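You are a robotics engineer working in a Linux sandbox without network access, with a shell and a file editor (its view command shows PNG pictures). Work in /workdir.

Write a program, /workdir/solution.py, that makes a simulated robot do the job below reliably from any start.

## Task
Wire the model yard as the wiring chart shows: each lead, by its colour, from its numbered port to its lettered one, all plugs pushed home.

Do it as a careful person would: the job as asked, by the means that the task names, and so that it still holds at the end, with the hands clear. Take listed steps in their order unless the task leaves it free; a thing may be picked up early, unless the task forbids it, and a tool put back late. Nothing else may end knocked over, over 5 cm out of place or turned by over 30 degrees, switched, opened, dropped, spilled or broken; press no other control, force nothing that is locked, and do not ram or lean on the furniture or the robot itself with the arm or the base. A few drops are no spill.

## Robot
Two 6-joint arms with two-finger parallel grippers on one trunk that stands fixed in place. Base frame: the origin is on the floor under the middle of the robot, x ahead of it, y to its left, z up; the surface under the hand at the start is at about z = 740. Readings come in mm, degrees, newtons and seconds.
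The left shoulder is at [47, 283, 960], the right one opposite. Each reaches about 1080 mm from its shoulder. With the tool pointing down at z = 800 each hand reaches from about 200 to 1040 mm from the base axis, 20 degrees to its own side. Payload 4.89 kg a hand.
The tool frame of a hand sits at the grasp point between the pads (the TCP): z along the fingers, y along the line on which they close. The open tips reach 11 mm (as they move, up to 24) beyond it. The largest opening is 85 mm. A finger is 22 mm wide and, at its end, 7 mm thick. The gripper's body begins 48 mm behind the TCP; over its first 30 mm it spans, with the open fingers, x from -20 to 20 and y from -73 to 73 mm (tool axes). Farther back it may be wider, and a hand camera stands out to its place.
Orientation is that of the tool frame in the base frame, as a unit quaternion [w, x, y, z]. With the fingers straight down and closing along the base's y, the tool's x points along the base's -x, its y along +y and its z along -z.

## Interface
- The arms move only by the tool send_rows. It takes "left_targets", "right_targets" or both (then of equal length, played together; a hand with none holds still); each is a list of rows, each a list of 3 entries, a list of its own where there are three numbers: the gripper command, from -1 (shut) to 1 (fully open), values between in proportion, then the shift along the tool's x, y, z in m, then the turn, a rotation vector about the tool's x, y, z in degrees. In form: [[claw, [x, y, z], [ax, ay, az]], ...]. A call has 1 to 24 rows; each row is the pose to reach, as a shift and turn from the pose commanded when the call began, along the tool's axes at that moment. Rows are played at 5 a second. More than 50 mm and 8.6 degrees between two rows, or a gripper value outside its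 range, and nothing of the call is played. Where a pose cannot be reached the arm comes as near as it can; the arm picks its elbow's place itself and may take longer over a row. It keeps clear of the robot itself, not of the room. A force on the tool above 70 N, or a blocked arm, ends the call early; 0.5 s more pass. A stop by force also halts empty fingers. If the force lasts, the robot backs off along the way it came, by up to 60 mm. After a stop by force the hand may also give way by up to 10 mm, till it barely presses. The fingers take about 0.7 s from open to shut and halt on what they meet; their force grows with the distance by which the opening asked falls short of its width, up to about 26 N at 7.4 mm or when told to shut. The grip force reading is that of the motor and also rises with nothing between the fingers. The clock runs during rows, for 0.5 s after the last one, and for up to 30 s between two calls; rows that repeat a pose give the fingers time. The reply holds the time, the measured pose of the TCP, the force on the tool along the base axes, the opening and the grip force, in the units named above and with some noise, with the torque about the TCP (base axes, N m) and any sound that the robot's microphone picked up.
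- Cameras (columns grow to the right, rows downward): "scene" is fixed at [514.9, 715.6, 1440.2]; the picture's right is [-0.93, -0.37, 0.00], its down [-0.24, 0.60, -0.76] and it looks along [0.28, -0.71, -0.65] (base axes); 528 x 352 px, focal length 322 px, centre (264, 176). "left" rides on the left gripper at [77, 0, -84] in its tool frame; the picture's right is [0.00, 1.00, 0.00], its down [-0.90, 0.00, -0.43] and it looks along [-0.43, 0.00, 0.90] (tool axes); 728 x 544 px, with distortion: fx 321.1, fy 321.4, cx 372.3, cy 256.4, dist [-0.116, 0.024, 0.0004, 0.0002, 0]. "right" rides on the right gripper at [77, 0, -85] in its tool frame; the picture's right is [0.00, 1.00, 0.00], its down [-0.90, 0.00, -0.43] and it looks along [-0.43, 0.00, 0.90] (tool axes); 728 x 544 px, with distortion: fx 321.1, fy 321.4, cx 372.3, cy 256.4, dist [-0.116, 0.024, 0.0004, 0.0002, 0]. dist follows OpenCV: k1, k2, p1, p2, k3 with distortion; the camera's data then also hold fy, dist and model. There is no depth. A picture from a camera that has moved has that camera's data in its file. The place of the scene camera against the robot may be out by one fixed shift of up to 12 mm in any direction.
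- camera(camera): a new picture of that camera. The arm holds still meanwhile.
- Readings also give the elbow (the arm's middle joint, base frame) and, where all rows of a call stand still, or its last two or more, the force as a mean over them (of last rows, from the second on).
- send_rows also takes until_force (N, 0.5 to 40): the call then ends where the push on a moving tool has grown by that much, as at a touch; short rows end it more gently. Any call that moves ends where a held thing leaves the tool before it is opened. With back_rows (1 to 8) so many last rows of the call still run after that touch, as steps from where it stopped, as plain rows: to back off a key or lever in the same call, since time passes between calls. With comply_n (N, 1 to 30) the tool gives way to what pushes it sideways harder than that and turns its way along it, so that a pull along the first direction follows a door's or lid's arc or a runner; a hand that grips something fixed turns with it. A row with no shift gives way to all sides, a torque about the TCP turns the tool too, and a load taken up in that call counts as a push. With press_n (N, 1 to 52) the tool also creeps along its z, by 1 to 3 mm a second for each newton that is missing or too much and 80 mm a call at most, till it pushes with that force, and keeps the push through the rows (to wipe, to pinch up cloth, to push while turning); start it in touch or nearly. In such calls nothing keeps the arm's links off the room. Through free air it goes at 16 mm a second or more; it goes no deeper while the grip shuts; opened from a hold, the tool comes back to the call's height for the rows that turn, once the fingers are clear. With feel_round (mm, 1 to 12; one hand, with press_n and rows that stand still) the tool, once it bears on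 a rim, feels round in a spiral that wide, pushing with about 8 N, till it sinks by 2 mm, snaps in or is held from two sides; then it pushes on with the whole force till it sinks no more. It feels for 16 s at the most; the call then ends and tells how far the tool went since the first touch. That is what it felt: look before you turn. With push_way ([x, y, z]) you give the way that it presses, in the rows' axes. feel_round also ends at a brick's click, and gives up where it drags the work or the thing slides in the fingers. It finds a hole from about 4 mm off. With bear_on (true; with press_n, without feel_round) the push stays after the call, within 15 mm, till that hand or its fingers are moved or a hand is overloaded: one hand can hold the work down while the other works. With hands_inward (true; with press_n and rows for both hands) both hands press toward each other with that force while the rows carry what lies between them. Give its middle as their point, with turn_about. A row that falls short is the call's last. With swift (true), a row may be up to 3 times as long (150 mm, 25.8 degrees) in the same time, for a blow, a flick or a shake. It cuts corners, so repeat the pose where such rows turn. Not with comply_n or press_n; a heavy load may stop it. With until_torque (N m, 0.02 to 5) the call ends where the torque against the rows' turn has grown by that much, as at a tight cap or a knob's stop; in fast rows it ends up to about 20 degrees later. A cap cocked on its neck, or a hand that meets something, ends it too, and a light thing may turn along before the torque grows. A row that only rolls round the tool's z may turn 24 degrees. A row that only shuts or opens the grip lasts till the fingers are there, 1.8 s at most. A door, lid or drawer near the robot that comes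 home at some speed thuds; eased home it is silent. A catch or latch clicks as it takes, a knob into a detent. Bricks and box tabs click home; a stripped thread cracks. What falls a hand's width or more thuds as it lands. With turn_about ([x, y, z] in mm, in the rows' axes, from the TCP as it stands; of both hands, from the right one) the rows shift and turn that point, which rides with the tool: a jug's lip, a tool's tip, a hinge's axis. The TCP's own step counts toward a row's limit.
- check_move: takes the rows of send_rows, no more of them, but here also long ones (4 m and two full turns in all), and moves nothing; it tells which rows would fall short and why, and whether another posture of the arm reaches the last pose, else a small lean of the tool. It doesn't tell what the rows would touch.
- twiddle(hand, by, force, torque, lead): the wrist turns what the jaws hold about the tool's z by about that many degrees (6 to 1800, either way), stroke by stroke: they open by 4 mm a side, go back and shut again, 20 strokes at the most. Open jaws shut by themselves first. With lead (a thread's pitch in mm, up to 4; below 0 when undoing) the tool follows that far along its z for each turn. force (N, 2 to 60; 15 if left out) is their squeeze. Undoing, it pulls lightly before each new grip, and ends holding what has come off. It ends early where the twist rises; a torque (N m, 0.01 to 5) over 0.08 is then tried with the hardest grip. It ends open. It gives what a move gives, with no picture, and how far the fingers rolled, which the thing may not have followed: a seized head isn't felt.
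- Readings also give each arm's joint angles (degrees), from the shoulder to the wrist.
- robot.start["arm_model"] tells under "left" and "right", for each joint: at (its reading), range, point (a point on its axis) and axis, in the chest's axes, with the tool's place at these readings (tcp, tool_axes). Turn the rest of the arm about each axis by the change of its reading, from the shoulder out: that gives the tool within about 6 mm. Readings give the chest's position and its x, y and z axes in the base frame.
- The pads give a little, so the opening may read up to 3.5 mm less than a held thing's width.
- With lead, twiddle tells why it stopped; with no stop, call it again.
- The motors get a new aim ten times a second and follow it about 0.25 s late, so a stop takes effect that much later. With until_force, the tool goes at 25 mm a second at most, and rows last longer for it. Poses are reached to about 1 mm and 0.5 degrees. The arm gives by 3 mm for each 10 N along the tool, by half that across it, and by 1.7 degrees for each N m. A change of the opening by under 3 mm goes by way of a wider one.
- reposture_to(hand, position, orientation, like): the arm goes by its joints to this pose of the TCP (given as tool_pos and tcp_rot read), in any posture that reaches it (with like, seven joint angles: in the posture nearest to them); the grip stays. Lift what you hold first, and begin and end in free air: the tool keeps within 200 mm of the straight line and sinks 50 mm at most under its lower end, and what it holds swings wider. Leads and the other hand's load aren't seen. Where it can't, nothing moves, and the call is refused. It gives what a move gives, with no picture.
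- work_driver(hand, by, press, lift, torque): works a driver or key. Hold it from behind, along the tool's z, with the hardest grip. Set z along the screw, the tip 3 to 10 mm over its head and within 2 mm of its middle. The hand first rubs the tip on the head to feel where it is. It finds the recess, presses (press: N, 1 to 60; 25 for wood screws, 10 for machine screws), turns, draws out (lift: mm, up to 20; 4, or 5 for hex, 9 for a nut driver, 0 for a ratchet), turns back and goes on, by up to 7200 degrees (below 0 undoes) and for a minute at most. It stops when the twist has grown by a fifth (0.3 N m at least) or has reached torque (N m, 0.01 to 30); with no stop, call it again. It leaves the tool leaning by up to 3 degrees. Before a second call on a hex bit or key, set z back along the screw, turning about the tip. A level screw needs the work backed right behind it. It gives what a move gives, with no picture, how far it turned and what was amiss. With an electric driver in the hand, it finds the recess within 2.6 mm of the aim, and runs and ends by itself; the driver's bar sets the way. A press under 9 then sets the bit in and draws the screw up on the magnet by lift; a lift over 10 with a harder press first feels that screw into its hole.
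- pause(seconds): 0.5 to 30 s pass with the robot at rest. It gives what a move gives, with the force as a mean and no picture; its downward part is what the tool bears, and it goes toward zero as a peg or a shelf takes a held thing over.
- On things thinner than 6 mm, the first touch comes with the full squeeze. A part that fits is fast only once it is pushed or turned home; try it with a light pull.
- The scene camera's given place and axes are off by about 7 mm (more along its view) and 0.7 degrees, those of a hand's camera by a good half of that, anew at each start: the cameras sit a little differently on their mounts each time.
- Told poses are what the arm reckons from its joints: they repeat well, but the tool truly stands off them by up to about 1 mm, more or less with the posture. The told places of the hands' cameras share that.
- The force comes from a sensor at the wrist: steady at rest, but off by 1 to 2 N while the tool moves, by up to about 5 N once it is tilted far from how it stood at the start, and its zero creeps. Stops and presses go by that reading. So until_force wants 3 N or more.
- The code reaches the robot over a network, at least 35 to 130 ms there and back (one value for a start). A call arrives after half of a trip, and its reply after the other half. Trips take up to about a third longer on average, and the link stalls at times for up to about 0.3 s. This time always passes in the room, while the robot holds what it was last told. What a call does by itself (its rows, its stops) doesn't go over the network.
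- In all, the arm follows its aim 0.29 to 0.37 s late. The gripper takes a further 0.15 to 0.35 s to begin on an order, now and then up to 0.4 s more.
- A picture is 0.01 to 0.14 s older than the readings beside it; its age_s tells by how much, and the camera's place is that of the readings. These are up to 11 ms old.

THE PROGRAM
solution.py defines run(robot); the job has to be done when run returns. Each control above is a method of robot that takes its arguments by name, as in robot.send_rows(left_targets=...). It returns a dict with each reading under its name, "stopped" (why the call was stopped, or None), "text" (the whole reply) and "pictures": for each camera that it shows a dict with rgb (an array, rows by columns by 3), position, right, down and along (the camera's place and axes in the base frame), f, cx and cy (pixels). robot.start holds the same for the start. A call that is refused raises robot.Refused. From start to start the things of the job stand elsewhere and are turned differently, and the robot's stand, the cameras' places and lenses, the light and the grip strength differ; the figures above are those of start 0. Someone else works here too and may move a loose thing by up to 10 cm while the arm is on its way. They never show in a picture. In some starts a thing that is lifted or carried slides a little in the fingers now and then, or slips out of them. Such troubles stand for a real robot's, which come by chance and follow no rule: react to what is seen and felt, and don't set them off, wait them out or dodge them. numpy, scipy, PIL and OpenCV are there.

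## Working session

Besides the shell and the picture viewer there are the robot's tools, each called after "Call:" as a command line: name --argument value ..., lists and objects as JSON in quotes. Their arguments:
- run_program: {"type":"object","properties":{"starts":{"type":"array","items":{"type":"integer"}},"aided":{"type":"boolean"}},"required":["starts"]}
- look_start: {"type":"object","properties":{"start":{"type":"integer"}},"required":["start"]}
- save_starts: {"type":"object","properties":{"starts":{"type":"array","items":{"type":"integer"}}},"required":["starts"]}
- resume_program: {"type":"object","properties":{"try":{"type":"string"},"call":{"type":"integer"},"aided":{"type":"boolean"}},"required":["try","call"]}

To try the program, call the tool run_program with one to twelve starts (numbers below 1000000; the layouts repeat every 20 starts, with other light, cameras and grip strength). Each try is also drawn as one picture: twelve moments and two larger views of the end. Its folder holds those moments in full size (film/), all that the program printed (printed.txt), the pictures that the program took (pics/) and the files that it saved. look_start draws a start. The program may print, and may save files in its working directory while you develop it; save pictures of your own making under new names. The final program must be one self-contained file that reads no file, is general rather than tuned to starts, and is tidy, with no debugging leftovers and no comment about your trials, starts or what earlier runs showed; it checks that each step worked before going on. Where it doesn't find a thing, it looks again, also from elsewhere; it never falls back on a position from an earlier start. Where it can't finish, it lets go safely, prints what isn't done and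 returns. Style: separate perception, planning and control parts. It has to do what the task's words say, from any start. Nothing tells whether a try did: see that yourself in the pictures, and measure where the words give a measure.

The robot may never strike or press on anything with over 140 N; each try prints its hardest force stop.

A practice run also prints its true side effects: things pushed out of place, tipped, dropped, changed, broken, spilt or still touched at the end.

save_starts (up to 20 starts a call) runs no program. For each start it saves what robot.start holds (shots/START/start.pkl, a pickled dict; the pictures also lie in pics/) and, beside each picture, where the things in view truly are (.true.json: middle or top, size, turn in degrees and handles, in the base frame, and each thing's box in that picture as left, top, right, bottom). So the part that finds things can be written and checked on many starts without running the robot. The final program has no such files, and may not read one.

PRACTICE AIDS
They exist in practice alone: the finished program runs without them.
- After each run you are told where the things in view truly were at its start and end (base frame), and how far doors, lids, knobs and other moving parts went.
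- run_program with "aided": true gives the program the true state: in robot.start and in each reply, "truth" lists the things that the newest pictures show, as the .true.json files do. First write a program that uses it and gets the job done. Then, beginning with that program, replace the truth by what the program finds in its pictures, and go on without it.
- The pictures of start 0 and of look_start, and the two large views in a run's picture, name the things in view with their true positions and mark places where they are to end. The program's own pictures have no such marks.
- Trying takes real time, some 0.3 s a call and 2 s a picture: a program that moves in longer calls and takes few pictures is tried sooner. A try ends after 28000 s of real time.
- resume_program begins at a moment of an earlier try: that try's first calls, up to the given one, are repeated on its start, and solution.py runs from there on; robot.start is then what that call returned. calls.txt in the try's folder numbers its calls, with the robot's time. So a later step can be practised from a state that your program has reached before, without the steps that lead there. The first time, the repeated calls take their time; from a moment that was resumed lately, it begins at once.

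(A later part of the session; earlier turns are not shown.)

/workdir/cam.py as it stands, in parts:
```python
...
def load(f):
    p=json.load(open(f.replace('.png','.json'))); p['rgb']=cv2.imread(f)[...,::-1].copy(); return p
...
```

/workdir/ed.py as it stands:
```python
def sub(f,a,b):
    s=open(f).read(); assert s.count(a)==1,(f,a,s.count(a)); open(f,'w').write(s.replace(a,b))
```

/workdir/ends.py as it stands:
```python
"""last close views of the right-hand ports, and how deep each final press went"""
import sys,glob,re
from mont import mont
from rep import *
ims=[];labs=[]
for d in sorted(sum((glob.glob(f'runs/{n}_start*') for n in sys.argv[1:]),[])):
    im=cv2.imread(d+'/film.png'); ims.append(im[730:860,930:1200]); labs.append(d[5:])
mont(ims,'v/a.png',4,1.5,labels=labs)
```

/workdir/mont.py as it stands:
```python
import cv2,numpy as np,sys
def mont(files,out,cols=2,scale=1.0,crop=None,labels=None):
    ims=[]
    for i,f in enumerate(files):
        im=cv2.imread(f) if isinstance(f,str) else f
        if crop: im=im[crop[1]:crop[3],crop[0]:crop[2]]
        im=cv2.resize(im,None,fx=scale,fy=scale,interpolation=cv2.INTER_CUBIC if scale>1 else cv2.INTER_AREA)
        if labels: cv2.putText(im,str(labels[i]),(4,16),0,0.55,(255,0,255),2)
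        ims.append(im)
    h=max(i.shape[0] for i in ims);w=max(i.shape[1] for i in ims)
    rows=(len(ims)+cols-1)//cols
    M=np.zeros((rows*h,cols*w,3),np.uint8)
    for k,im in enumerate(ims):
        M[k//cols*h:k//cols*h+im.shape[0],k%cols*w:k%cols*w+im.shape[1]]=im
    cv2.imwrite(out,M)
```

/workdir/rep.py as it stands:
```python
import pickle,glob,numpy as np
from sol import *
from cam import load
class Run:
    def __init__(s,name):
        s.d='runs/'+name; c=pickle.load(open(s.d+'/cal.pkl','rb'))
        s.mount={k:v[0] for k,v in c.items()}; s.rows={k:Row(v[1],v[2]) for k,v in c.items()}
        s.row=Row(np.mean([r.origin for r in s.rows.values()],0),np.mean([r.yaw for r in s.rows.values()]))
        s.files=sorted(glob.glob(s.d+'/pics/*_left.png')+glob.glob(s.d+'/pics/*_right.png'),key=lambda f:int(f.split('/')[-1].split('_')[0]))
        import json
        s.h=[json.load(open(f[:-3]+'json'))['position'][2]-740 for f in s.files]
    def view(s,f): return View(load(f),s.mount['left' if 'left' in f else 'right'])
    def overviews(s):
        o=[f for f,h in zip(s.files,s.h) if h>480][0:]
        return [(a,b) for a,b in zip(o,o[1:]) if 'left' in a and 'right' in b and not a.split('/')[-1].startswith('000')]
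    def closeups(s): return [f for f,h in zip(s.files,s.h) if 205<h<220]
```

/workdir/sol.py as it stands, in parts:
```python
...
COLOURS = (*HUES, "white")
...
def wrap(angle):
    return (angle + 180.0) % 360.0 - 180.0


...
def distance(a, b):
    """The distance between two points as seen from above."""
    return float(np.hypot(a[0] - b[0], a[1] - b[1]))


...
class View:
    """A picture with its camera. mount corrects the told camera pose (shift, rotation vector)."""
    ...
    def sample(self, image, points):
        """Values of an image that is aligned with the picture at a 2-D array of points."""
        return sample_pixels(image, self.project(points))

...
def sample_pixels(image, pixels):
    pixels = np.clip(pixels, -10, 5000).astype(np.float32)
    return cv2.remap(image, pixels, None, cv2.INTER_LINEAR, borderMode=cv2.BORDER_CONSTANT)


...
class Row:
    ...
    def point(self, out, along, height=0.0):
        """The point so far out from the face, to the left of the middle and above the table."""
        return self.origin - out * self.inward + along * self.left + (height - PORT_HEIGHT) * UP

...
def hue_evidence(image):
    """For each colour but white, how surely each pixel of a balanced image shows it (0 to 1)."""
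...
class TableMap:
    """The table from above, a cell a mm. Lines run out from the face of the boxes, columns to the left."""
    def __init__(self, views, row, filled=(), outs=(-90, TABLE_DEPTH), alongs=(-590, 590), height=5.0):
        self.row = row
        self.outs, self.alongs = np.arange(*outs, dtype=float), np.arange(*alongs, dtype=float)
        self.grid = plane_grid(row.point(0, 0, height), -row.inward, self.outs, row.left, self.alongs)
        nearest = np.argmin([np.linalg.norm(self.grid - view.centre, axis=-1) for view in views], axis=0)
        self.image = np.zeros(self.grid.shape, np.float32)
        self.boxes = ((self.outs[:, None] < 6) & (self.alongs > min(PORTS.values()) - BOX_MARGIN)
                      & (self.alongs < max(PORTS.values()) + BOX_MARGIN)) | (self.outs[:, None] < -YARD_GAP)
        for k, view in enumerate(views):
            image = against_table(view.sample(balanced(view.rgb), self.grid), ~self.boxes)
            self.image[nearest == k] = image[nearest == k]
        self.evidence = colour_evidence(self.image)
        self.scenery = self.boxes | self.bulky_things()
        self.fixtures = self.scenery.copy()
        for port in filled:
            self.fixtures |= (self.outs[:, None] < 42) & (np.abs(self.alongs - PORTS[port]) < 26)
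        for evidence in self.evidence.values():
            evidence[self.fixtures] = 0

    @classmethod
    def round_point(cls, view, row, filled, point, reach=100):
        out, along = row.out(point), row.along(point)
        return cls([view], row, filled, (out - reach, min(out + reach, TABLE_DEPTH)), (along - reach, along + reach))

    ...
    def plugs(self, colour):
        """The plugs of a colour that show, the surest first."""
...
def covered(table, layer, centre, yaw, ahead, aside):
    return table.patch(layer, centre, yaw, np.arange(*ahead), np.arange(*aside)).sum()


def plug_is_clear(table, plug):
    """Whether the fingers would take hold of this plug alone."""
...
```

View /workdir/v/a.png

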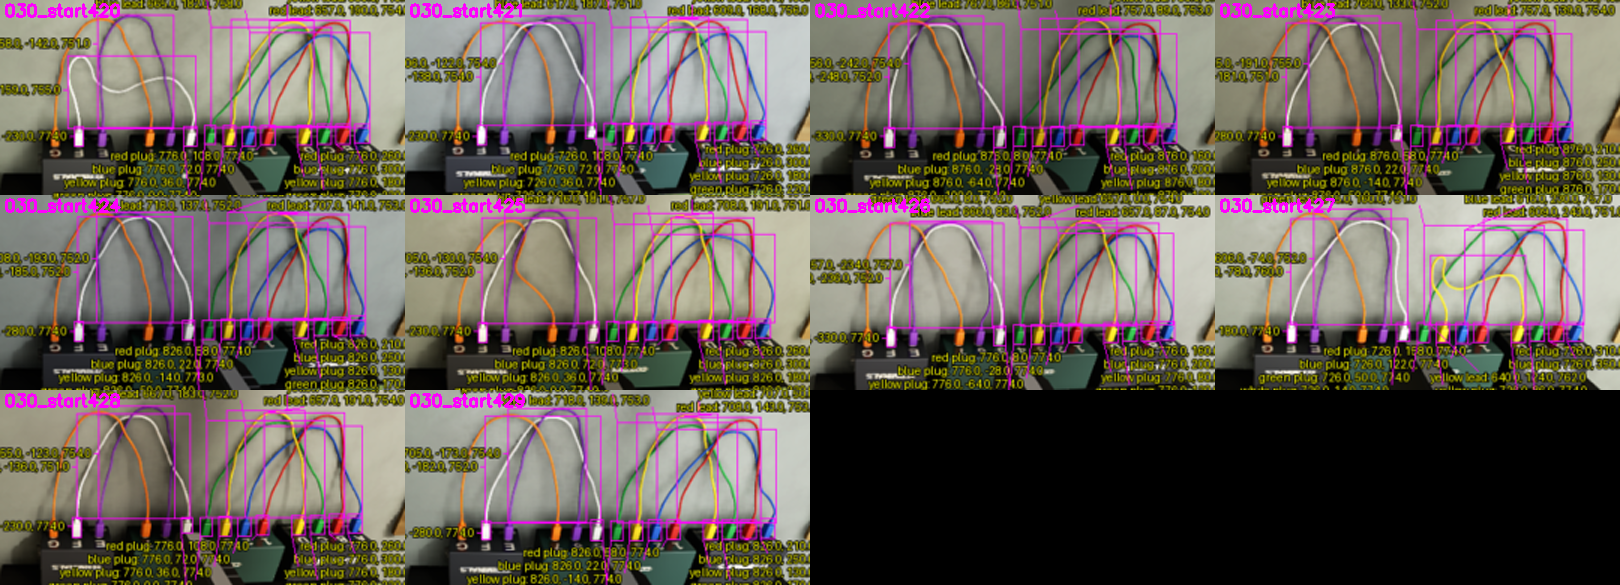

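Call:
run_program --starts '[430,431,432,433,434,435,436,437,438,439]'

```text
start 430: the program ran to its end; ended at 1008 s after 498 calls; force stops 0; side effects: none; picture: runs/031_start430/film.png
truly, at the start (base frame, mm): red lead middle [492.0, -237.0, 744.0]; red plug middle [597.0, -189.0, 747.0], turned -89.0 degrees; red plug middle [631.0, -238.0, 747.0], turned -85.0 degrees; blue lead middle [443.0, 208.0, 743.0]; blue plug middle [565.0, 246.0, 747.0], turned -85.0 degrees; blue plug middle [570.0, 192.0, 747.0], turned -85.0 degrees; yellow lead middle [524.0, -452.0, 743.0]; yellow plug middle [631.0, -381.0, 747.0], turned -68.0 degrees; yellow plug middle [651.0, -431.0, 747.0], turned -68.0 degrees; green lead middle [493.0, 44.0, 743.0]; green plug middle [620.0, 25.0, 747.0], turned -111.0 degrees; green plug middle [601.0, -26.0, 747.0], turned -111.0 degrees; white lead middle [492.0, -273.0, 743.0]; white plug middle [620.0, -284.0, 747.0], turned -99.0 degrees; white plug middle [606.0, -331.0, 747.0], turned -106.0 degrees; purple lead middle [556.0, 140.0, 743.0]
truly, at the end (base frame, mm): red lead middle [608.0, 90.0, 752.0]; red plug middle [726.0, 160.0, 774.0], turned -90.0 degrees; red plug middle [726.0, 8.0, 774.0], turned -90.0 degrees; blue lead middle [615.0, 82.0, 756.0]; blue plug middle [726.0, 200.0, 774.0], turned -90.0 degrees; blue plug middle [726.0, -28.0, 774.0], turned -90.0 degrees; yellow lead middle [606.0, 13.0, 753.0]; yellow plug middle [726.0, 80.0, 774.0], turned -90.0 degrees; yellow plug middle [726.0, -64.0, 774.0], turned -90.0 degrees; green lead middle [614.0, 11.0, 752.0]; green plug middle [726.0, 120.0, 774.0], turned -90.0 degrees; green plug middle [726.0, -100.0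, 774.0], turned -90.0 degrees; white lead middle [612.0, -231.0, 751.0]; white plug middle [726.0, -136.0, 774.0], turned -90.0 degrees; white plug middle [726.0, -330.0, 774.0], turned -90.0 degrees; purple lead middle [605.0, -237.0, 754.0]
all leads are wired

start 431: the program ran to its end; ended at 1006 s after 526 calls; force stops 0; side effects: none; picture: runs/031_start431/film.png
truly, at the start (base frame, mm): red lead middle [618.0, -110.0, 743.0]; red plug middle [742.0, -137.0, 747.0], turned -110.0 degrees; red plug middle [722.0, -186.0, 747.0], turned -116.0 degrees; blue lead middle [677.0, 318.0, 743.0]; blue plug middle [800.0, 353.0, 747.0], turned -86.0 degrees; blue plug middle [804.0, 299.0, 747.0], turned -86.0 degrees; yellow lead middle [680.0, -316.0, 743.0]; yellow plug middle [799.0, -367.0, 747.0], turned -126.0 degrees; yellow plug middle [767.0, -411.0, 747.0], turned -124.0 degrees; green lead middle [668.0, 83.0, 743.0]; green plug middle [797.0, 79.0, 747.0], turned -104.0 degrees; green plug middle [784.0, 27.0, 747.0], turned -104.0 degrees; white lead middle [617.0, -284.0, 744.0]; white plug middle [735.0, -241.0, 747.0], turned -86.0 degrees; white plug middle [748.0, -296.0, 747.0], turned -85.0 degrees; purple lead middle [629.0, 194.0, 743.0]
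truly, at the end (base frame, mm): red lead middle [708.0, 141.0, 754.0]; red plug middle [826.0, 210.0, 775.0], turned -90.0 degrees; red plug middle [826.0, 58.0, 774.0], turned -90.0 degrees; blue lead middle [716.0, 134.0, 753.0]; blue plug middle [826.0, 250.0, 774.0], turned -90.0 degrees; blue plug middle [826.0, 22.0, 774.0], turned -89.0 degrees; yellow lead middle [708.0, 50.0, 751.0]; yellow plug middle [826.0, 130.0, 774.0], turned -90.0 degrees; yellow plug middle [826.0, -14.0, 774.0], turned -90.0 degrees; green lead middle [715.0, 58.0, 752.0]; green plug middle [826.0, 170.0, 774.0], turned -90.0 degrees; green plug middle [826.0, -50.0, 774.0], turned -90.0 degrees; white lead middle [712.0, -190.0, 755.0]; white plug middle [826.0, -86.0, 774.0], turned -90.0 degrees; white plug middle [826.0, -280.0, 774.0], turned -90.0 degrees; purple lead middle [706.0, -185.0, 753.0]
all leads are wired

start 432: the program ran to its end; ended at 945 s after 499 calls; force stops 0; side effects: none; picture: runs/031_start432/film.png
truly, at the start (base frame, mm): red lead middle [579.0, -28.0, 744.0]; red plug middle [706.0, -15.0, 747.0], turned -98.0 degrees; red plug middle [698.0, -68.0, 747.0], turned -98.0 degrees; blue lead middle [602.0, 402.0, 743.0]; blue plug middle [730.0, 393.0, 747.0], turned -106.0 degrees; blue plug middle [714.0, 341.0, 747.0], turned -106.0 degrees; yellow lead middle [599.0, -327.0, 743.0]; yellow plug middle [715.0, -273.0, 747.0], turned -77.0 degrees; yellow plug middle [727.0, -326.0, 747.0], turned -77.0 degrees; green lead middle [569.0, 122.0, 743.0]; green plug middle [686.0, 174.0, 747.0], turned -78.0 degrees; green plug middle [697.0, 121.0, 747.0], turned -78.0 degrees; white lead middle [499.0, -96.0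, 743.0]; white plug middle [621.0, -56.0, 747.0], turned -84.0 degrees; white plug middle [627.0, -109.0, 747.0], turned -84.0 degrees; purple lead middle [545.0, 252.0, 743.0]
truly, at the end (base frame, mm): red lead middle [658.0, 225.0, 753.0]; red plug middle [776.0, 310.0, 774.0], turned -90.0 degrees; red plug middle [776.0, 158.0, 774.0], turned -90.0 degrees; blue lead middle [666.0, 235.0, 752.0]; blue plug middle [776.0, 350.0, 774.0], turned -90.0 degrees; blue plug middle [776.0, 122.0, 774.0], turned -90.0 degrees; yellow lead middle [662.0, 135.0, 770.0]; yellow plug middle [776.0, 230.0, 774.0], turned 90.0 degrees; yellow plug middle [776.0, 86.0, 774.0], turned -90.0 degrees; green lead middle [664.0, 160.0, 754.0]; green plug middle [776.0, 270.0, 774.0], turned -90.0 degrees; green plug middle [776.0, 50.0, 774.0], turned -90.0 degrees; white lead middle [662.0, -85.0, 751.0]; white plug middle [776.0, 14.0, 774.0], turned -90.0 degrees; white plug middle [776.0, -180.0, 774.0], turned -90.0 degrees; purple lead middle [656.0, -75.0, 752.0]
all leads are wired

start 433: the program ran to its end; ended at 1102 s after 553 calls; force stops 0; side effects: none; picture: runs/031_start433/film.png
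truly, at the start (base frame, mm): red lead middle [588.0, -89.0, 743.0]; red plug middle [715.0, -91.0, 747.0], turned -101.0 degrees; red plug middle [704.0, -144.0, 747.0], turned -102.0 degrees; blue lead middle [521.0, 195.0, 743.0]; blue plug middle [649.0, 207.0, 747.0], turned -97.0 degrees; blue plug middle [642.0, 153.0, 747.0], turned -97.0 degrees; yellow lead middle [684.0, -411.0, 743.0]; yellow plug middle [784.0, -331.0, 747.0], turned -64.0 degrees; yellow plug middle [808.0, -380.0, 747.0], turned -64.0 degrees; green lead middle [624.0, 140.0, 743.0]; green plug middle [752.0, 134.0, 747.0], turned -105.0 degrees; green plug middle [739.0, 82.0, 747.0], turned -105.0 degrees; white lead middle [615.0, -209.0, 743.0]; white plug middle [741.0, -184.0, 747.0], turned -91.0 degrees; white plug middle [740.0, -238.0, 747.0], turned -91.0 degrees; purple lead middle [589.0, 227.0, 747.0]
truly, at the end (base frame, mm): red lead middle [658.0, 191.0, 756.0]; red plug middle [776.0, 108.0, 774.0], turned 90.0 degrees; red plug middle [776.0, 260.0, 774.0], turned 90.0 degrees; blue lead middle [666.0, 184.0, 751.0]; blue plug middle [776.0, 300.0, 774.0], turned -90.0 degrees; blue plug middle [776.0, 72.0, 774.0], turned -90.0 degrees; yellow lead middle [657.0, 99.0, 755.0]; yellow plug middle [776.0, 180.0, 774.0], turned -90.0 degrees; yellow plug middle [776.0, 36.0, 774.0], turned -90.0 degrees; green lead middle [666.0, 101.0, 753.0]; green plug middle [776.0, 220.0, 774.0], turned -90.0 degrees; green plug middle [776.0, 0.0, 774.0], turned -131.0 degrees; white lead middle [661.0, -136.0, 752.0]; white plug middle [776.0, -36.0, 774.0], turned -90.0 degrees; white plug middle [776.0, -230.0, 774.0], turned -90.0 degrees; purple lead middle [655.0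, -140.0, 757.0]
all leads are wired

start 434: the program ran to its end; ended at 1170 s after 593 calls; force stops 0; side effects: none; picture: runs/031_start434/film.png
truly, at the start (base frame, mm): red lead middle [573.0, -27.0, 743.0]; red plug middle [712.0, -6.0, 747.0], turned -95.0 degrees; red plug middle [683.0, -58.0, 747.0], turned -86.0 degrees; blue lead middle [647.0, 392.0, 743.0]; blue plug middle [765.0, 442.0, 747.0], turned -79.0 degrees; blue plug middle [776.0, 389.0, 747.0], turned -79.0 degrees; yellow lead middle [697.0, -263.0, 743.0]; yellow plug middle [825.0, -252.0, 747.0], turned -97.0 degrees; yellow plug middle [818.0, -305.0, 747.0], turned -97.0 degrees; green lead middle [642.0, 216.0, 743.0]; green plug middle [764.0, 179.0, 747.0], turned -116.0 degrees; green plug middle [740.0, 131.0, 747.0], turned -120.0 degrees; white lead middle [597.0, -104.0, 743.0]; white plug middle [722.0, -130.0, 747.0], turned -113.0 degrees; white plug middle [701.0, -179.0, 747.0], turned -114.0 degrees; purple lead middle [623.0, 309.0, 743.0]
truly, at the end (base frame, mm): red lead middle [711.0, 249.0, 752.0]; red plug middle [826.0, 310.0, 774.0], turned 112.0 degrees; red plug middle [826.0, 158.0, 774.0], turned -90.0 degrees; blue lead middle [715.0, 234.0, 756.0]; blue plug middle [826.0, 350.0, 774.0], turned -90.0 degrees; blue plug middle [826.0, 122.0, 774.0], turned -90.0 degrees; yellow lead middle [708.0, 162.0, 750.0]; yellow plug middle [826.0, 230.0, 774.0], turned -90.0 degrees; yellow plug middle [826.0, 86.0, 774.0], turned -90.0 degrees; green lead middle [715.0, 164.0, 754.0]; green plug middle [826.0, 270.0, 774.0], turned -90.0 degrees; green plug middle [826.0, 50.0, 774.0], turned -90.0 degrees; white lead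 middle [712.0, -80.0, 751.0]; white plug middle [826.0, 14.0, 774.0], turned -90.0 degrees; white plug middle [826.0, -180.0, 774.0], turned -90.0 degrees; purple lead middle [705.0, -72.0, 755.0]
all leads are wired

start 435: the program ran to its end; ended at 1055 s after 533 calls; force stops 0; side effects: none; picture: runs/031_start435/film.png
truly, at the start (base frame, mm): red lead middle [667.0, -110.0, 743.0]; red plug middle [779.0, -45.0, 747.0], turned -70.0 degrees; red plug middle [793.0, -97.0, 747.0], turned -74.0 degrees; blue lead middle [633.0, 334.0, 743.0]; blue plug middle [742.0, 401.0, 747.0], turned -71.0 degrees; blue plug middle [760.0, 350.0, 747.0], turned -71.0 degrees; yellow lead middle [799.0, -375.0, 743.0]; yellow plug middle [889.0, -282.0, 747.0], turned -56.0 degrees; yellow plug middle [919.0, -327.0, 747.0], turned -56.0 degrees; green lead middle [678.0, 177.0, 743.0]; green plug middle [805.0, 194.0, 747.0], turned -95.0 degrees; green plug middle [801.0, 140.0, 747.0], turned -95.0 degrees; white lead middle [630.0, -211.0, 743.0]; white plug middle [743.0, -161.0, 747.0], turned -75.0 degrees; white plug middle [760.0, -203.0, 747.0], turned -85.0 degrees; purple lead middle [692.0, 264.0, 743.0]
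truly, at the end (base frame, mm): red lead middle [757.0, 239.0, 754.0]; red plug middle [876.0, 310.0, 774.0], turned -90.0 degrees; red plug middle [876.0, 158.0, 774.0], turned -90.0 degrees; blue lead middle [766.0, 234.0, 752.0]; blue plug middle [876.0, 350.0, 774.0], turned -90.0 degrees; blue plug middle [876.0, 122.0, 774.0], turned -90.0 degrees; yellow lead middle [757.0, 150.0, 755.0]; yellow plug middle [876.0, 230.0, 774.0], turned -90.0 degrees; yellow plug middle [876.0, 86.0, 774.0], turned -90.0 degrees; green lead middle [765.0, 159.0, 751.0]; green plug middle [876.0, 270.0, 774.0], turned -90.0 degrees; green plug middle [876.0, 50.0, 774.0], turned -90.0 degrees; white lead middle [761.0, -81.0, 753.0]; white plug middle [876.0, 14.0, 774.0], turned -90.0 degrees; white plug middle [876.0, -180.0, 774.0], turned -90.0 degrees; purple lead middle [757.0, -70.0, 752.0]
all leads are wired

start 436: the program ran to its end; ended at 1054 s after 557 calls; force stops 0; side effects: none; picture: runs/031_start436/film.png
truly, at the start (base frame, mm): red lead middle [496.0, -167.0, 743.0]; red plug middle [610.0, -105.0, 747.0], turned -78.0 degrees; red plug middle [621.0, -159.0, 747.0], turned -75.0 degrees; blue lead middle [533.0, 304.0, 743.0]; blue plug middle [657.0, 336.0, 747.0], turned -88.0 degrees; blue plug middle [659.0, 282.0, 747.0], turned -88.0 degrees; yellow lead middle [480.0, -344.0, 743.0]; yellow plug middle [582.0, -267.0, 747.0], turned -65.0 degrees; yellow plug middle [605.0, -316.0, 747.0], turned -65.0 degrees; green lead middle [575.0, 87.0, 743.0]; green plug middle [702.0, 69.0, 747.0], turned -110.0 degrees; green plug middle [684.0, 18.0, 747.0], turned -112.0 degrees; white lead middle [568.0, -245.0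, 743.0]; white plug middle [694.0, -205.0, 747.0], turned -92.0 degrees; white plug middle [691.0, -259.0, 747.0], turned -92.0 degrees; purple lead middle [510.0, 179.0, 743.0]
truly, at the end (base frame, mm): red lead middle [608.0, 142.0, 755.0]; red plug middle [726.0, 210.0, 774.0], turned 159.0 degrees; red plug middle [726.0, 58.0, 774.0], turned -90.0 degrees; blue lead middle [616.0, 136.0, 752.0]; blue plug middle [726.0, 250.0, 774.0], turned -90.0 degrees; blue plug middle [726.0, 22.0, 774.0], turned -90.0 degrees; yellow lead middle [607.0, 51.0, 754.0]; yellow plug middle [726.0, 130.0, 774.0], turned -90.0 degrees; yellow plug middle [726.0, -14.0, 774.0], turned -90.0 degrees; green lead middle [615.0, 58.0, 752.0]; green plug middle [726.0, 170.0, 774.0], turned -90.0 degrees; green plug middle [726.0, -50.0, 774.0], turned -90.0 degrees; white lead middle [612.0, -194.0, 753.0]; white plug middle [726.0, -86.0, 774.0], turned -90.0 degrees; white plug middle [726.0, -280.0, 774.0], turned -90.0 degrees; purple lead middle [606.0, -192.0, 755.0]
the red plug is hemmed in
the red plug is hemmed in
the red plug is hemmed in
the red plug is hemmed in
all leads are wired

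start 437: the program ran to its end; ended at 1096 s after 559 calls; force stops 0; side effects: none; picture: runs/031_start437/film.png
truly, at the start (base frame, mm): red lead middle [526.0, -115.0, 743.0]; red plug middle [630.0, -57.0, 747.0], turned -87.0 degrees; red plug middle [661.0, -105.0, 747.0], turned -72.0 degrees; blue lead middle [610.0, 268.0, 745.0]; blue plug middle [710.0, 346.0, 747.0], turned -67.0 degrees; blue plug middle [736.0, 298.0, 747.0], turned -59.0 degrees; yellow lead middle [665.0, -395.0, 743.0]; yellow plug middle [774.0, -327.0, 747.0], turned -70.0 degrees; yellow plug middle [793.0, -378.0, 747.0], turned -70.0 degrees; green lead middle [539.0, 41.0, 744.0]; green plug middle [665.0, 63.0, 747.0], turned -92.0 degrees; green plug middle [664.0, 9.0, 747.0], turned -95.0 degrees; white lead middle [537.0, -170.0, 744.0]; white plug middle [664.0, -193.0, 747.0], turned -108.0 degrees; white plug middle [644.0, -242.0, 747.0], turned -115.0 degrees; purple lead middle [603.0, 254.0, 743.0]
truly, at the end (base frame, mm): red lead middle [657.0, 178.0, 756.0]; red plug middle [776.0, 260.0, 774.0], turned -90.0 degrees; red plug middle [776.0, 108.0, 774.0], turned -90.0 degrees; blue lead middle [668.0, 182.0, 750.0]; blue plug middle [776.0, 300.0, 774.0], turned -90.0 degrees; blue plug middle [776.0, 72.0, 774.0], turned -90.0 degrees; yellow lead middle [656.0, 106.0, 755.0]; yellow plug middle [776.0, 180.0, 774.0], turned -90.0 degrees; yellow plug middle [776.0, 36.0, 774.0], turned -90.0 degrees; green lead middle [665.0, 112.0, 753.0]; green plug middle [776.0, 220.0, 774.0], turned -90.0 degrees; green plug middle [776.0, 0.0, 774.0], turned -90.0 degrees; white lead middle [661.0, -138.0, 754.0]; white plug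 middle [776.0, -36.0, 774.0], turned -90.0 degrees; white plug middle [776.0, -230.0, 774.0], turned -90.0 degrees; purple lead middle [656.0, -134.0, 752.0]
all leads are wired

start 438: the program ran to its end; ended at 1376 s after 688 calls; force stops 0; side effects: none; picture: runs/031_start438/film.png
truly, at the start (base frame, mm): red lead middle [558.0, -95.0, 743.0]; red plug middle [654.0, -10.0, 747.0], turned -61.0 degrees; red plug middle [680.0, -57.0, 747.0], turned -62.0 degrees; blue lead middle [596.0, 425.0, 743.0]; blue plug middle [725.0, 413.0, 747.0], turned -111.0 degrees; blue plug middle [705.0, 362.0, 747.0], turned -111.0 degrees; yellow lead middle [511.0, -266.0, 743.0]; yellow plug middle [637.0, -240.0, 747.0], turned -90.0 degrees; yellow plug middle [637.0, -294.0, 747.0], turned -90.0 degrees; green lead middle [608.0, 151.0, 743.0]; green plug middle [735.0, 179.0, 747.0], turned -93.0 degrees; green plug middle [733.0, 125.0, 747.0], turned -92.0 degrees; white lead middle [625.0, -111.0, 743.0]; white plug middle [744.0, -63.0, 747.0], turned -79.0 degrees; white plug middle [754.0, -116.0, 747.0], turned -79.0 degrees; purple lead middle [512.0, 230.0, 743.0]
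truly, at the end (base frame, mm): red lead middle [658.0, 227.0, 758.0]; red plug middle [776.0, 310.0, 774.0], turned -34.0 degrees; red plug middle [776.0, 158.0, 774.0], turned -90.0 degrees; blue lead middle [675.0, 217.0, 764.0]; blue plug middle [776.0, 350.0, 774.0], turned 90.0 degrees; blue plug middle [776.0, 122.0, 774.0], turned -90.0 degrees; yellow lead middle [658.0, 170.0, 752.0]; yellow plug middle [776.0, 230.0, 774.0], turned -90.0 degrees; yellow plug middle [776.0, 86.0, 774.0], turned -90.0 degrees; green lead middle [666.0, 160.0, 751.0]; green plug middle [776.0, 270.0, 774.0], turned -90.0 degrees; green plug middle [776.0, 50.0, 774.0], turned -90.0 degrees; white lead middle [662.0, -88.0, 751.0]; white plug middle [776.0, 14.0, 774.0], turned -90.0 degrees; white plug middle [776.0, -180.0, 774.0], turned -90.0 degrees; purple lead middle [660.0, -65.0, 769.0]
all leads are wired

start 439: the program ran to its end; ended at 974 s after 518 calls; force stops 0; side effects: none; picture: runs/031_start439/film.png
truly, at the start (base frame, mm): red lead middle [507.0, -53.0, 745.0]; red plug middle [636.0, -42.0, 747.0], turned -95.0 degrees; red plug middle [628.0, -95.0, 747.0], turned -97.0 degrees; blue lead middle [459.0, 424.0, 743.0]; blue plug middle [580.0, 383.0, 747.0], turned -121.0 degrees; blue plug middle [553.0, 336.0, 747.0], turned -121.0 degrees; yellow lead middle [554.0, -339.0, 743.0]; yellow plug middle [674.0, -293.0, 747.0], turned -81.0 degrees; yellow plug middle [683.0, -346.0, 747.0], turned -81.0 degrees; green lead middle [534.0, 129.0, 743.0]; green plug middle [653.0, 178.0, 747.0], turned -80.0 degrees; green plug middle [663.0, 125.0, 747.0], turned -80.0 degrees; white lead middle [579.0, -95.0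, 743.0]; white plug middle [706.0, -109.0, 747.0], turned -108.0 degrees; white plug middle [689.0, -160.0, 747.0], turned -108.0 degrees; purple lead middle [481.0, 206.0, 743.0]
truly, at the end (base frame, mm): red lead middle [607.0, 237.0, 753.0]; red plug middle [726.0, 310.0, 774.0], turned -90.0 degrees; red plug middle [726.0, 158.0, 774.0], turned -90.0 degrees; blue lead middle [616.0, 234.0, 751.0]; blue plug middle [726.0, 350.0, 774.0], turned -90.0 degrees; blue plug middle [726.0, 122.0, 774.0], turned -90.0 degrees; yellow lead middle [607.0, 165.0, 753.0]; yellow plug middle [726.0, 230.0, 774.0], turned -90.0 degrees; yellow plug middle [726.0, 86.0, 774.0], turned -90.0 degrees; green lead middle [615.0, 156.0, 753.0]; green plug middle [726.0, 270.0, 774.0], turned -90.0 degrees; green plug middle [726.0, 50.0, 774.0], turned -90.0 degrees; white lead middle [612.0, -80.0, 751.0]; white plug middle [726.0, 14.0, 774.0], turned -90.0 degrees; white plug middle [726.0, -180.0, 774.0], turned -90.0 degrees; purple lead middle [605.0, -91.0, 755.0]
all leads are wired
```

```bash
cd /workdir && python depth.py 031 && python ends.py 031 && cp v/a.png v/ends031.png && python sb.py 031_start436 | cut -c1-230 && md5sum solution.py sol.py runs/031_start439/solution.py
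```

```text
031_start430 5:28.0 6:28.0 7:28.5 E:29.0 F:29.0 G:28.5
031_start431 5:28.0 6:28.0 7:28.0 E:28.5 F:28.5 G:28.5
031_start432 5:27.0 6:27.5 7:28.0 E:28.5 F:28.5 G:28.0
031_start433 5:27.5 6:27.5 7:28.5 E:29.0 F:28.5 G:29.0
031_start434 5:27.0 6:27.5 7:28.0 E:28.0 F:28.0 G:28.0
031_start435 5:27.5 6:27.5 7:28.0 E:28.5 F:28.5 G:28.5
031_start436 5:27.0 6:27.5 7:28.0 E:28.0 F:28.5 G:28.0
031_start437 5:28.0 6:28.5 7:28.5 E:29.0 F:29.0 G:28.5
031_start438 5:27.5 6:28.0 7:28.0 E:28.5 F:29.0 G:28.5
031_start439 5:28.0 6:28.0 7:28.5 E:28.5 F:28.5 G:28.5
031_start436 155_left.png 92 -87
    [('red', 0.91, 85, -86, -2, True), ('red', 0.9, 118, -110, 18, True)]
    [('red', 0.92, 85, -87, -4, False), ('red', 0.91, 119, -110, 18, True)]
031_start436 164_left.png 91 -87
    [('red', 0.93, 84, -86, -2, True), ('red', 0.91, 118, -110, 18, True)]
    [('red', 0.91, 85, -87, -2, False), ('red', 0.91, 119, -111, 16, True)]
031_start436 222_left.png 123 -113
    [('red', 0.92, 84, -86, -2, True), ('red', 0.89, 118, -110, 18, True)]
    [('red', 0.92, 84, -86, -4, True), ('red', 0.91, 118, -109, 18, False)]
031_start436 230_left.png 124 -113
    [('red', 0.92, 84, -86, -2, True), ('red', 0.9, 118, -109, 18, True)]
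    [('red', 0.92, 84, -86, -2, True), ('red', 0.92, 118, -110, 18, False)]
6f84f229f0b4a6f101e70539d9abbecf  solution.py
6f84f229f0b4a6f101e70539d9abbecf  sol.py
6f84f229f0b4a6f101e70539d9abbecf  runs/031_start439/solution.py
```

View /workdir/v/ends031.png

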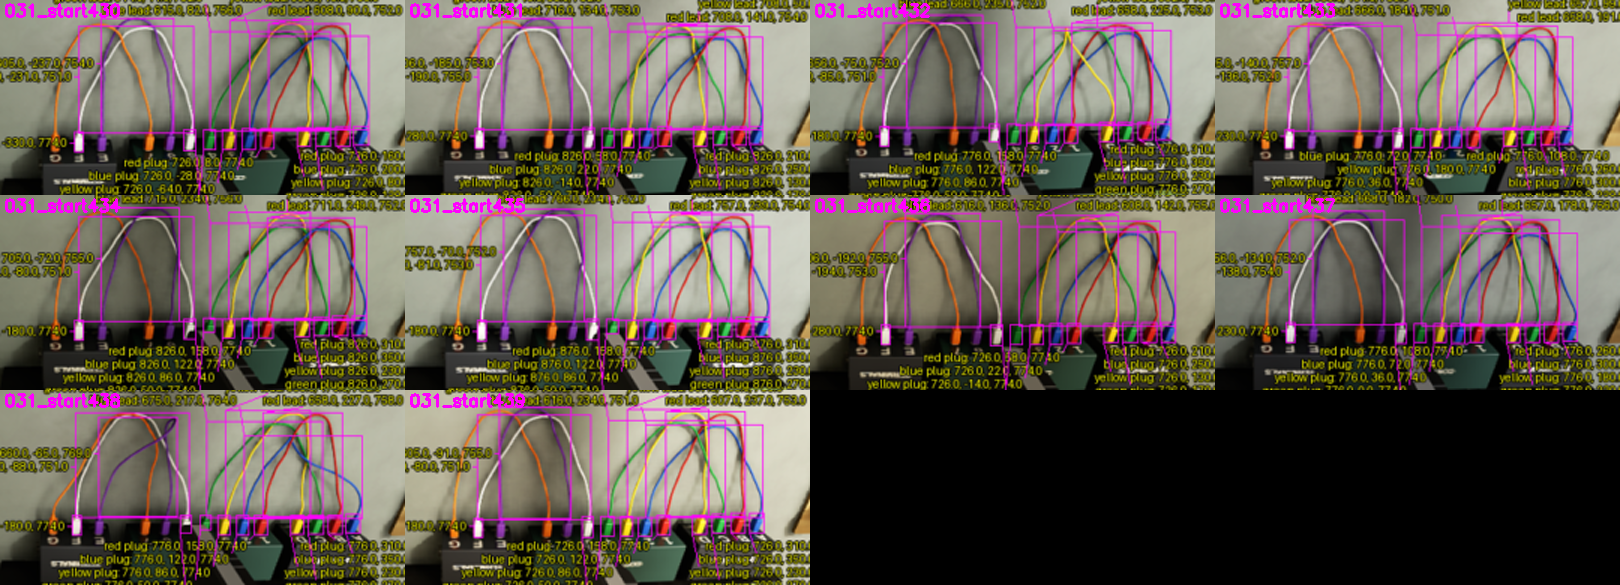

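View /workdir/v/a.png

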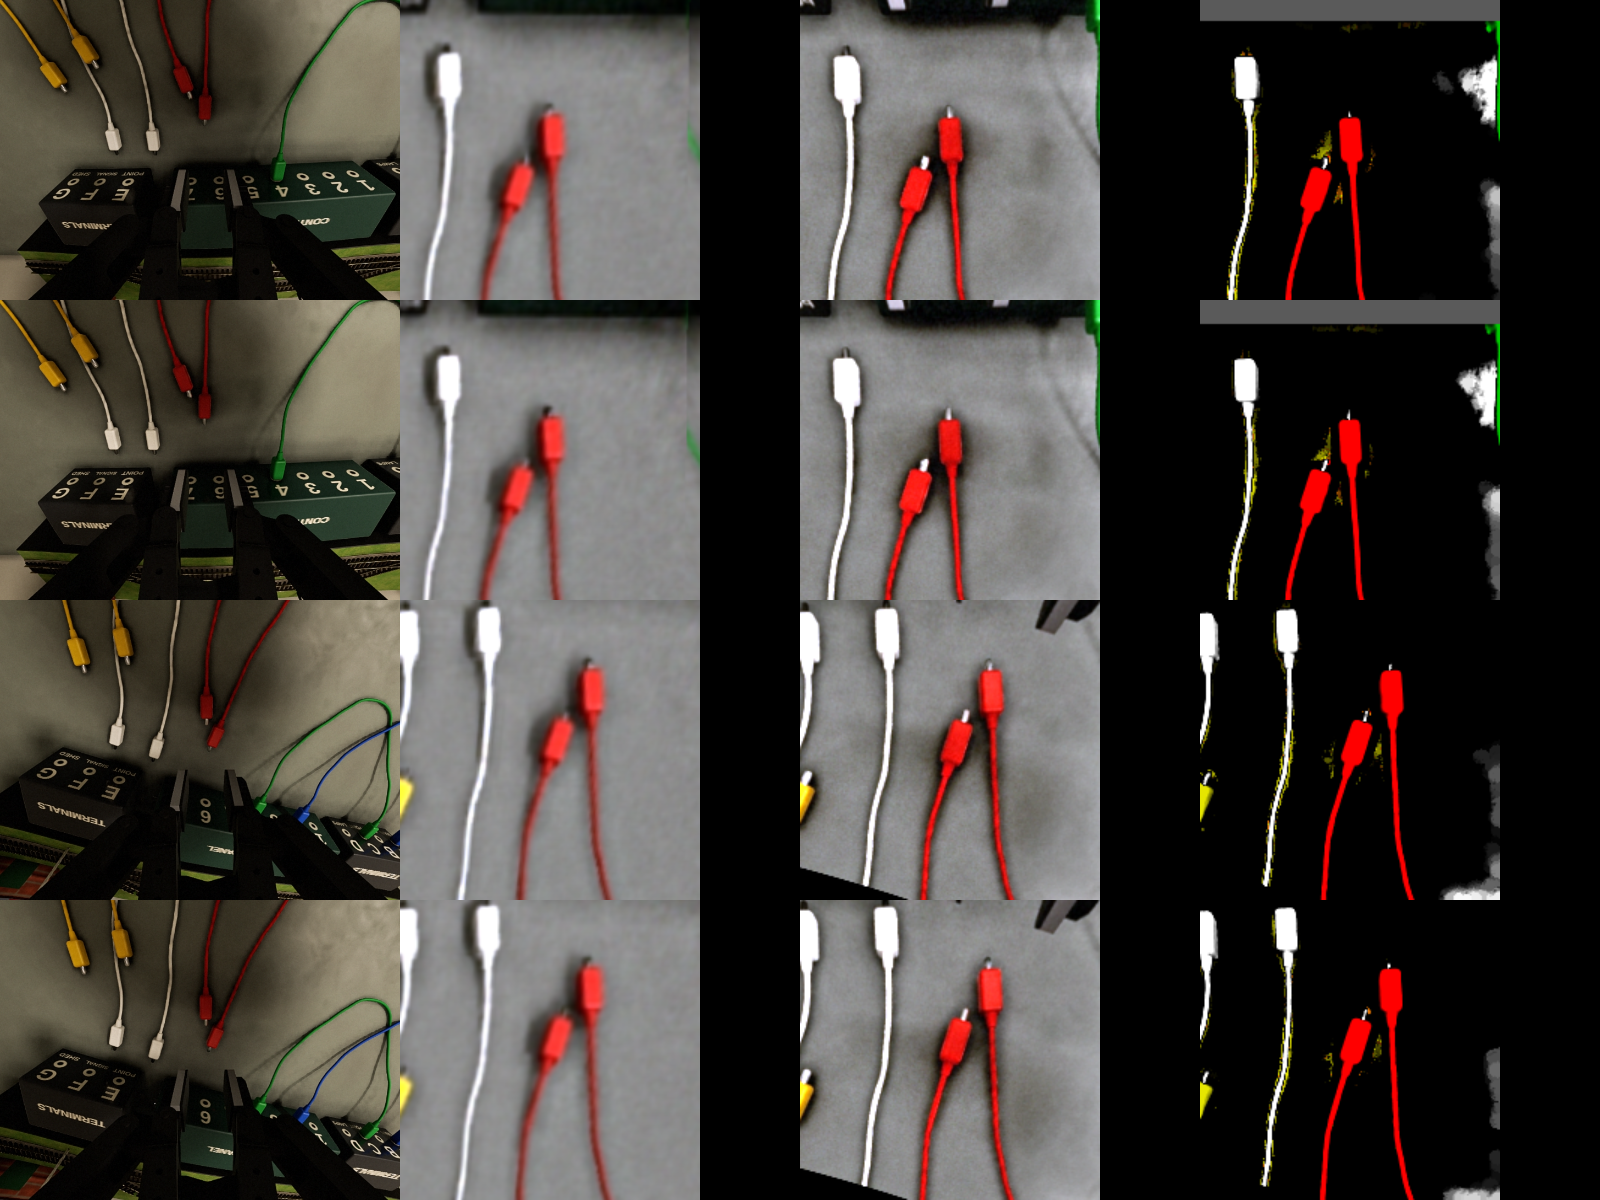

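```bash
cd /workdir && cat > dk.py <<'E'
from rep import *
R=Run('031_start436')
for n,(o,a) in (('155',(85,-86)),('222',(118,-110))):
    v=R.view(f'runs/031_start436/pics/{n}_left.png'); row=R.rows['left']
    m=TableMap.round_point(v,row,(),row.point(o,a)); raw=v.sample(v.rgb.astype('f4'),m.grid)
    hsv=cv2.cvtColor(m.image,cv2.COLOR_RGB2HSV)
    box=np.zeros(raw.shape[:2],bool); box[75:125,75:125]=True
    k=box&(m.evidence['yellow']+m.evidence['orange']>0.3)
    print(n,k.sum(),'raw',np.median(raw[k],0),'table',np.median(raw[box],0),'rel',np.median(m.image[k],0).round(2),'sat',np.percentile(hsv[k][:,1],[5,50,95]).round(2),'val',np.percentile(hsv[k][:,2],[5,50,95]).round(2))
import pickle
rec=pickle.load(open('hs.pkl','rb'))
for c in('orange','yellow'):
    lost=[]
    for r in rec:
        if r[2]!=c: continue
        e=hue_evidence(r[6])[c]; hsv=cv2.cvtColor(r[6],cv2.COLOR_RGB2HSV)
        dull=(hsv[...,2]<0.9)&(hsv[...,1]<0.5)
        lost.append(sample_pixels((e*dull).astype('f4'),r[7]).sum()/sample_pixels(e.astype('f4'),r[7]).sum())
    print(c,'share of real evidence that is darker than the table and dull',np.percentile(lost,[50,95,100]).round(3))
E
python dk.py
```

```text
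155 107 raw [23.1875  18.46875 10.3125 ] table [43.14453  26.268555 17.21875 ] rel [0.48 0.43 0.33] sat [0.21 0.3  0.6 ] val [0.28 0.48 0.63]
222 87 raw [27.90625 22.65625 13.5    ] table [39.125    17.564453 10.386719] rel [0.54 0.49 0.4 ] sat [0.2  0.26 0.43] val [0.37 0.54 0.68]
orange share of real evidence that is darker than the table and dull [0.    0.    0.001]
yellow share of real evidence that is darker than the table and dull [0. 0. 0.]
```

```bash
cd /workdir && cp sol.py solold.py && cp sol.py old/sol_20of20_b.py && python - <<'E'
from ed import sub
sub('src/e_leads.py','''        for evidence in self.evidence.values():
            evidence[self.fixtures] = 0
''','''        for evidence in self.evidence.values():
            evidence[self.fixtures] = 0
        # In dim light shadows take on a warm tint.
        shadows = (self.image.max(2) < 0.8) & (self.image.min(2) > 0.4 * self.image.max(2))
        self.evidence["orange"][shadows] = self.evidence["yellow"][shadows] = 0
''')
E
sh build.sh; python lint.py sol.py; cat > reg2.py <<'E'
from rep import *
import solold,sol,os,sys
def look(M,v,row,g):
    m=M.TableMap.round_point(v,row,(),g)
    c=[(distance(p.centre,g),p) for c in COLOURS if M.covered(m,m.evidence[c],g,0,(-20,21),(-20,21))>150 for p in m.plugs(c)]
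    if not c or min(x[0] for x in c)>25: return None
    p=min(c,key=lambda x:x[0])[1]; return p,bool(M.plug_is_clear(m,p))
def aim(v):
    d=v.axes@np.array([0,-0.22,0.97]); return v.centre+d*(745-v.centre[2])/d[2]
if sys.argv[1]=='dark':
    R=Run('031_start436')
    for gain,black in((1,0),(0.8,2),(0.65,4)):
        tot=np.zeros(3,int)
        for f in R.closeups()[1:]:
            s='left' if 'left' in f else 'right'; pic=load(f); pic['rgb']=np.clip(pic['rgb']*gain-black,0,255).astype('u1'); v=View(pic,R.mount[s])
            a,b=(look(M,v,R.rows[s],aim(v)) for M in(solold,sol)); tot+=(1,bool(a and a[1]),bool(b and b[1]))
        print('gain',gain,'looks, accepted before, accepted now',tot,flush=True)
else:
    n=0
    for d in sorted(glob.glob('runs/03[01]_start*')+glob.glob('runs/02[78]_start*')):
        R=Run(d[5:])
        for f in R.closeups()[1:]:
            s='left' if 'left' in f else 'right'; v=R.view(f)
            a,b=(look(M,v,R.rows[s],aim(v)) for M in(solold,sol)); n+=1
            if (a is None)!=(b is None) or (a and (a[1]!=b[1] or distance(a[0].centre,b[0].centre)>1.1 or abs(wrap(a[0].yaw-b[0].yaw))>2.1)):
                print(f[5:],[r and (r[0].colour,round(r[0].likeness,2),r[1]) for r in(a,b)],flush=True)
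    print(n,'close looks')
E
cat > reg3.py <<'E'
from rep import *
import solold,sol
n=0
for d in sorted(glob.glob('runs/03[01]_start*')):
    R=Run(d[5:])
    for pair in R.overviews()[0:12:5]:
        vs=[R.view(f) for f in pair]; res=[]
        for M in(solold,sol):
            m=M.TableMap(vs,R.row)
            res.append((m.covering,{c:[(round(p.centre[0]),round(p.centre[1]),round(p.burial,1),bool(M.plug_is_clear(m,p))) for p in m.plugs(c)[:2]] for c in('orange','yellow')}))
        n+=1
        if res[0]!=res[1]: print(pair[0][5:],[(c,x[c],y[c]) for x,y in zip(*res) for c in x if x[c]!=y[c]],flush=True)
print(n,'overviews')
E
(python reg2.py dark; python reg3.py) > r1.txt 2>&1 & python reg2.py all > r2.txt 2>&1; wait; cut -c1-250 r1.txt r2.txt
```

```text
attrs never read set()
undefined set()
gain 1 looks, accepted before, accepted now [21 16 20]
gain 0.8 looks, accepted before, accepted now [21 16 19]
gain 0.65 looks, accepted before, accepted now [21 16 16]
030_start420/pics/299_left.png [('orange', [(771, -269, 0.0, False), (770, -99, 0.0, False)], [(771, -269, 0.0, False), (770, -98, 0.0, False)])]
030_start429/pics/044_left.png [('orange', [(795, -17, 0.2, True), (768, -59, 0.8, True)], [(795, -17, 0.2, True), (768, -58, 0.8, True)])]
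60 overviews
031_start436/pics/155_left.png [('red', 0.92, False), ('red', 0.92, True)]
031_start436/pics/164_left.png [('red', 0.91, False), ('red', 0.91, True)]
031_start436/pics/222_left.png [('red', 0.91, False), ('red', 0.91, True)]
031_start436/pics/230_left.png [('red', 0.92, False), ('red', 0.92, True)]
720 close looks
```

```bash
cd /workdir && cp -r src old/src_shadow && cp sol.py solution.py && md5sum solution.py && python lint.py solution.py && grep -cE "open\(|truth|pickle|imwrite" solution.py; grep -n "#" solution.py | grep -v "# --\|# ==" | cut -c1-150
```

```text
24bb2a604d81deb4433099c0885d267f  solution.py
attrs never read set()
undefined set()
0
21:# The row of ports: each one's distance to the left of the middle of the control panel.
27:BOX_MARGIN = 32.0      # from an outer port to the end of its box
28:YARD_GAP = 65.0        # from the face of the boxes back to the yard
29:TABLE_DEPTH = 520.0    # from the face of the boxes to just short of the table's near edge
31:# The leads. A plug is a square body with a pin in front and a tapering boot behind.
98:# Perception
298:    # Glare shifts orange towards yellow, so a hue between the two is judged by its surroundings.
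451:        # In dim light shadows take on a warm tint.
573:# Planning
576:FINGER_REACH = 23.7    # how far the nearly shut fingertips reach beyond the tool's centre point
580:STANDOFF = 31.0        # how far from its seat a plug is well clear of the boxes
581:CARRY_HEIGHT = 100.0   # of a hand that carries a plug over the table and the wired leads
582:HANG = 470.0           # the height of a hand at which the lead that it holds by a plug just touches the table
583:HEADROOM = 45.0        # how much higher a hanging lead is carried
584:LEAD_LENGTH = 470.0    # from the middle of one plug to that of the other
585:LANE_LENGTH = 430.0    # the same for a lead that is laid out nearly straight
586:LOOP_REACH = 215.0     # how far from the boxes a wired lead lies
968:            # Only the close look can tell the two strands behind them apart.
1014:# Control
1133:    droop = 0.0    # how much lower than planned the held plug sits in the fingers
1187:        # A twisted cord can tip its plug up: slipping lightly down its sides lays it flat.
1202:            # A finger stands on a neighbouring strand: closing a little takes it off.
1283:# The job
1286:# Views of the ports that calibrate the left hand's camera; the right hand takes their mirror images.
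1287:# Each is (place along the row, distance, yaw, lean, roll). The last one faces the labels.
1292:# How far a viewpoint is moved (ahead, to the hand's own side, up) each time that a look has to be repeated.
```

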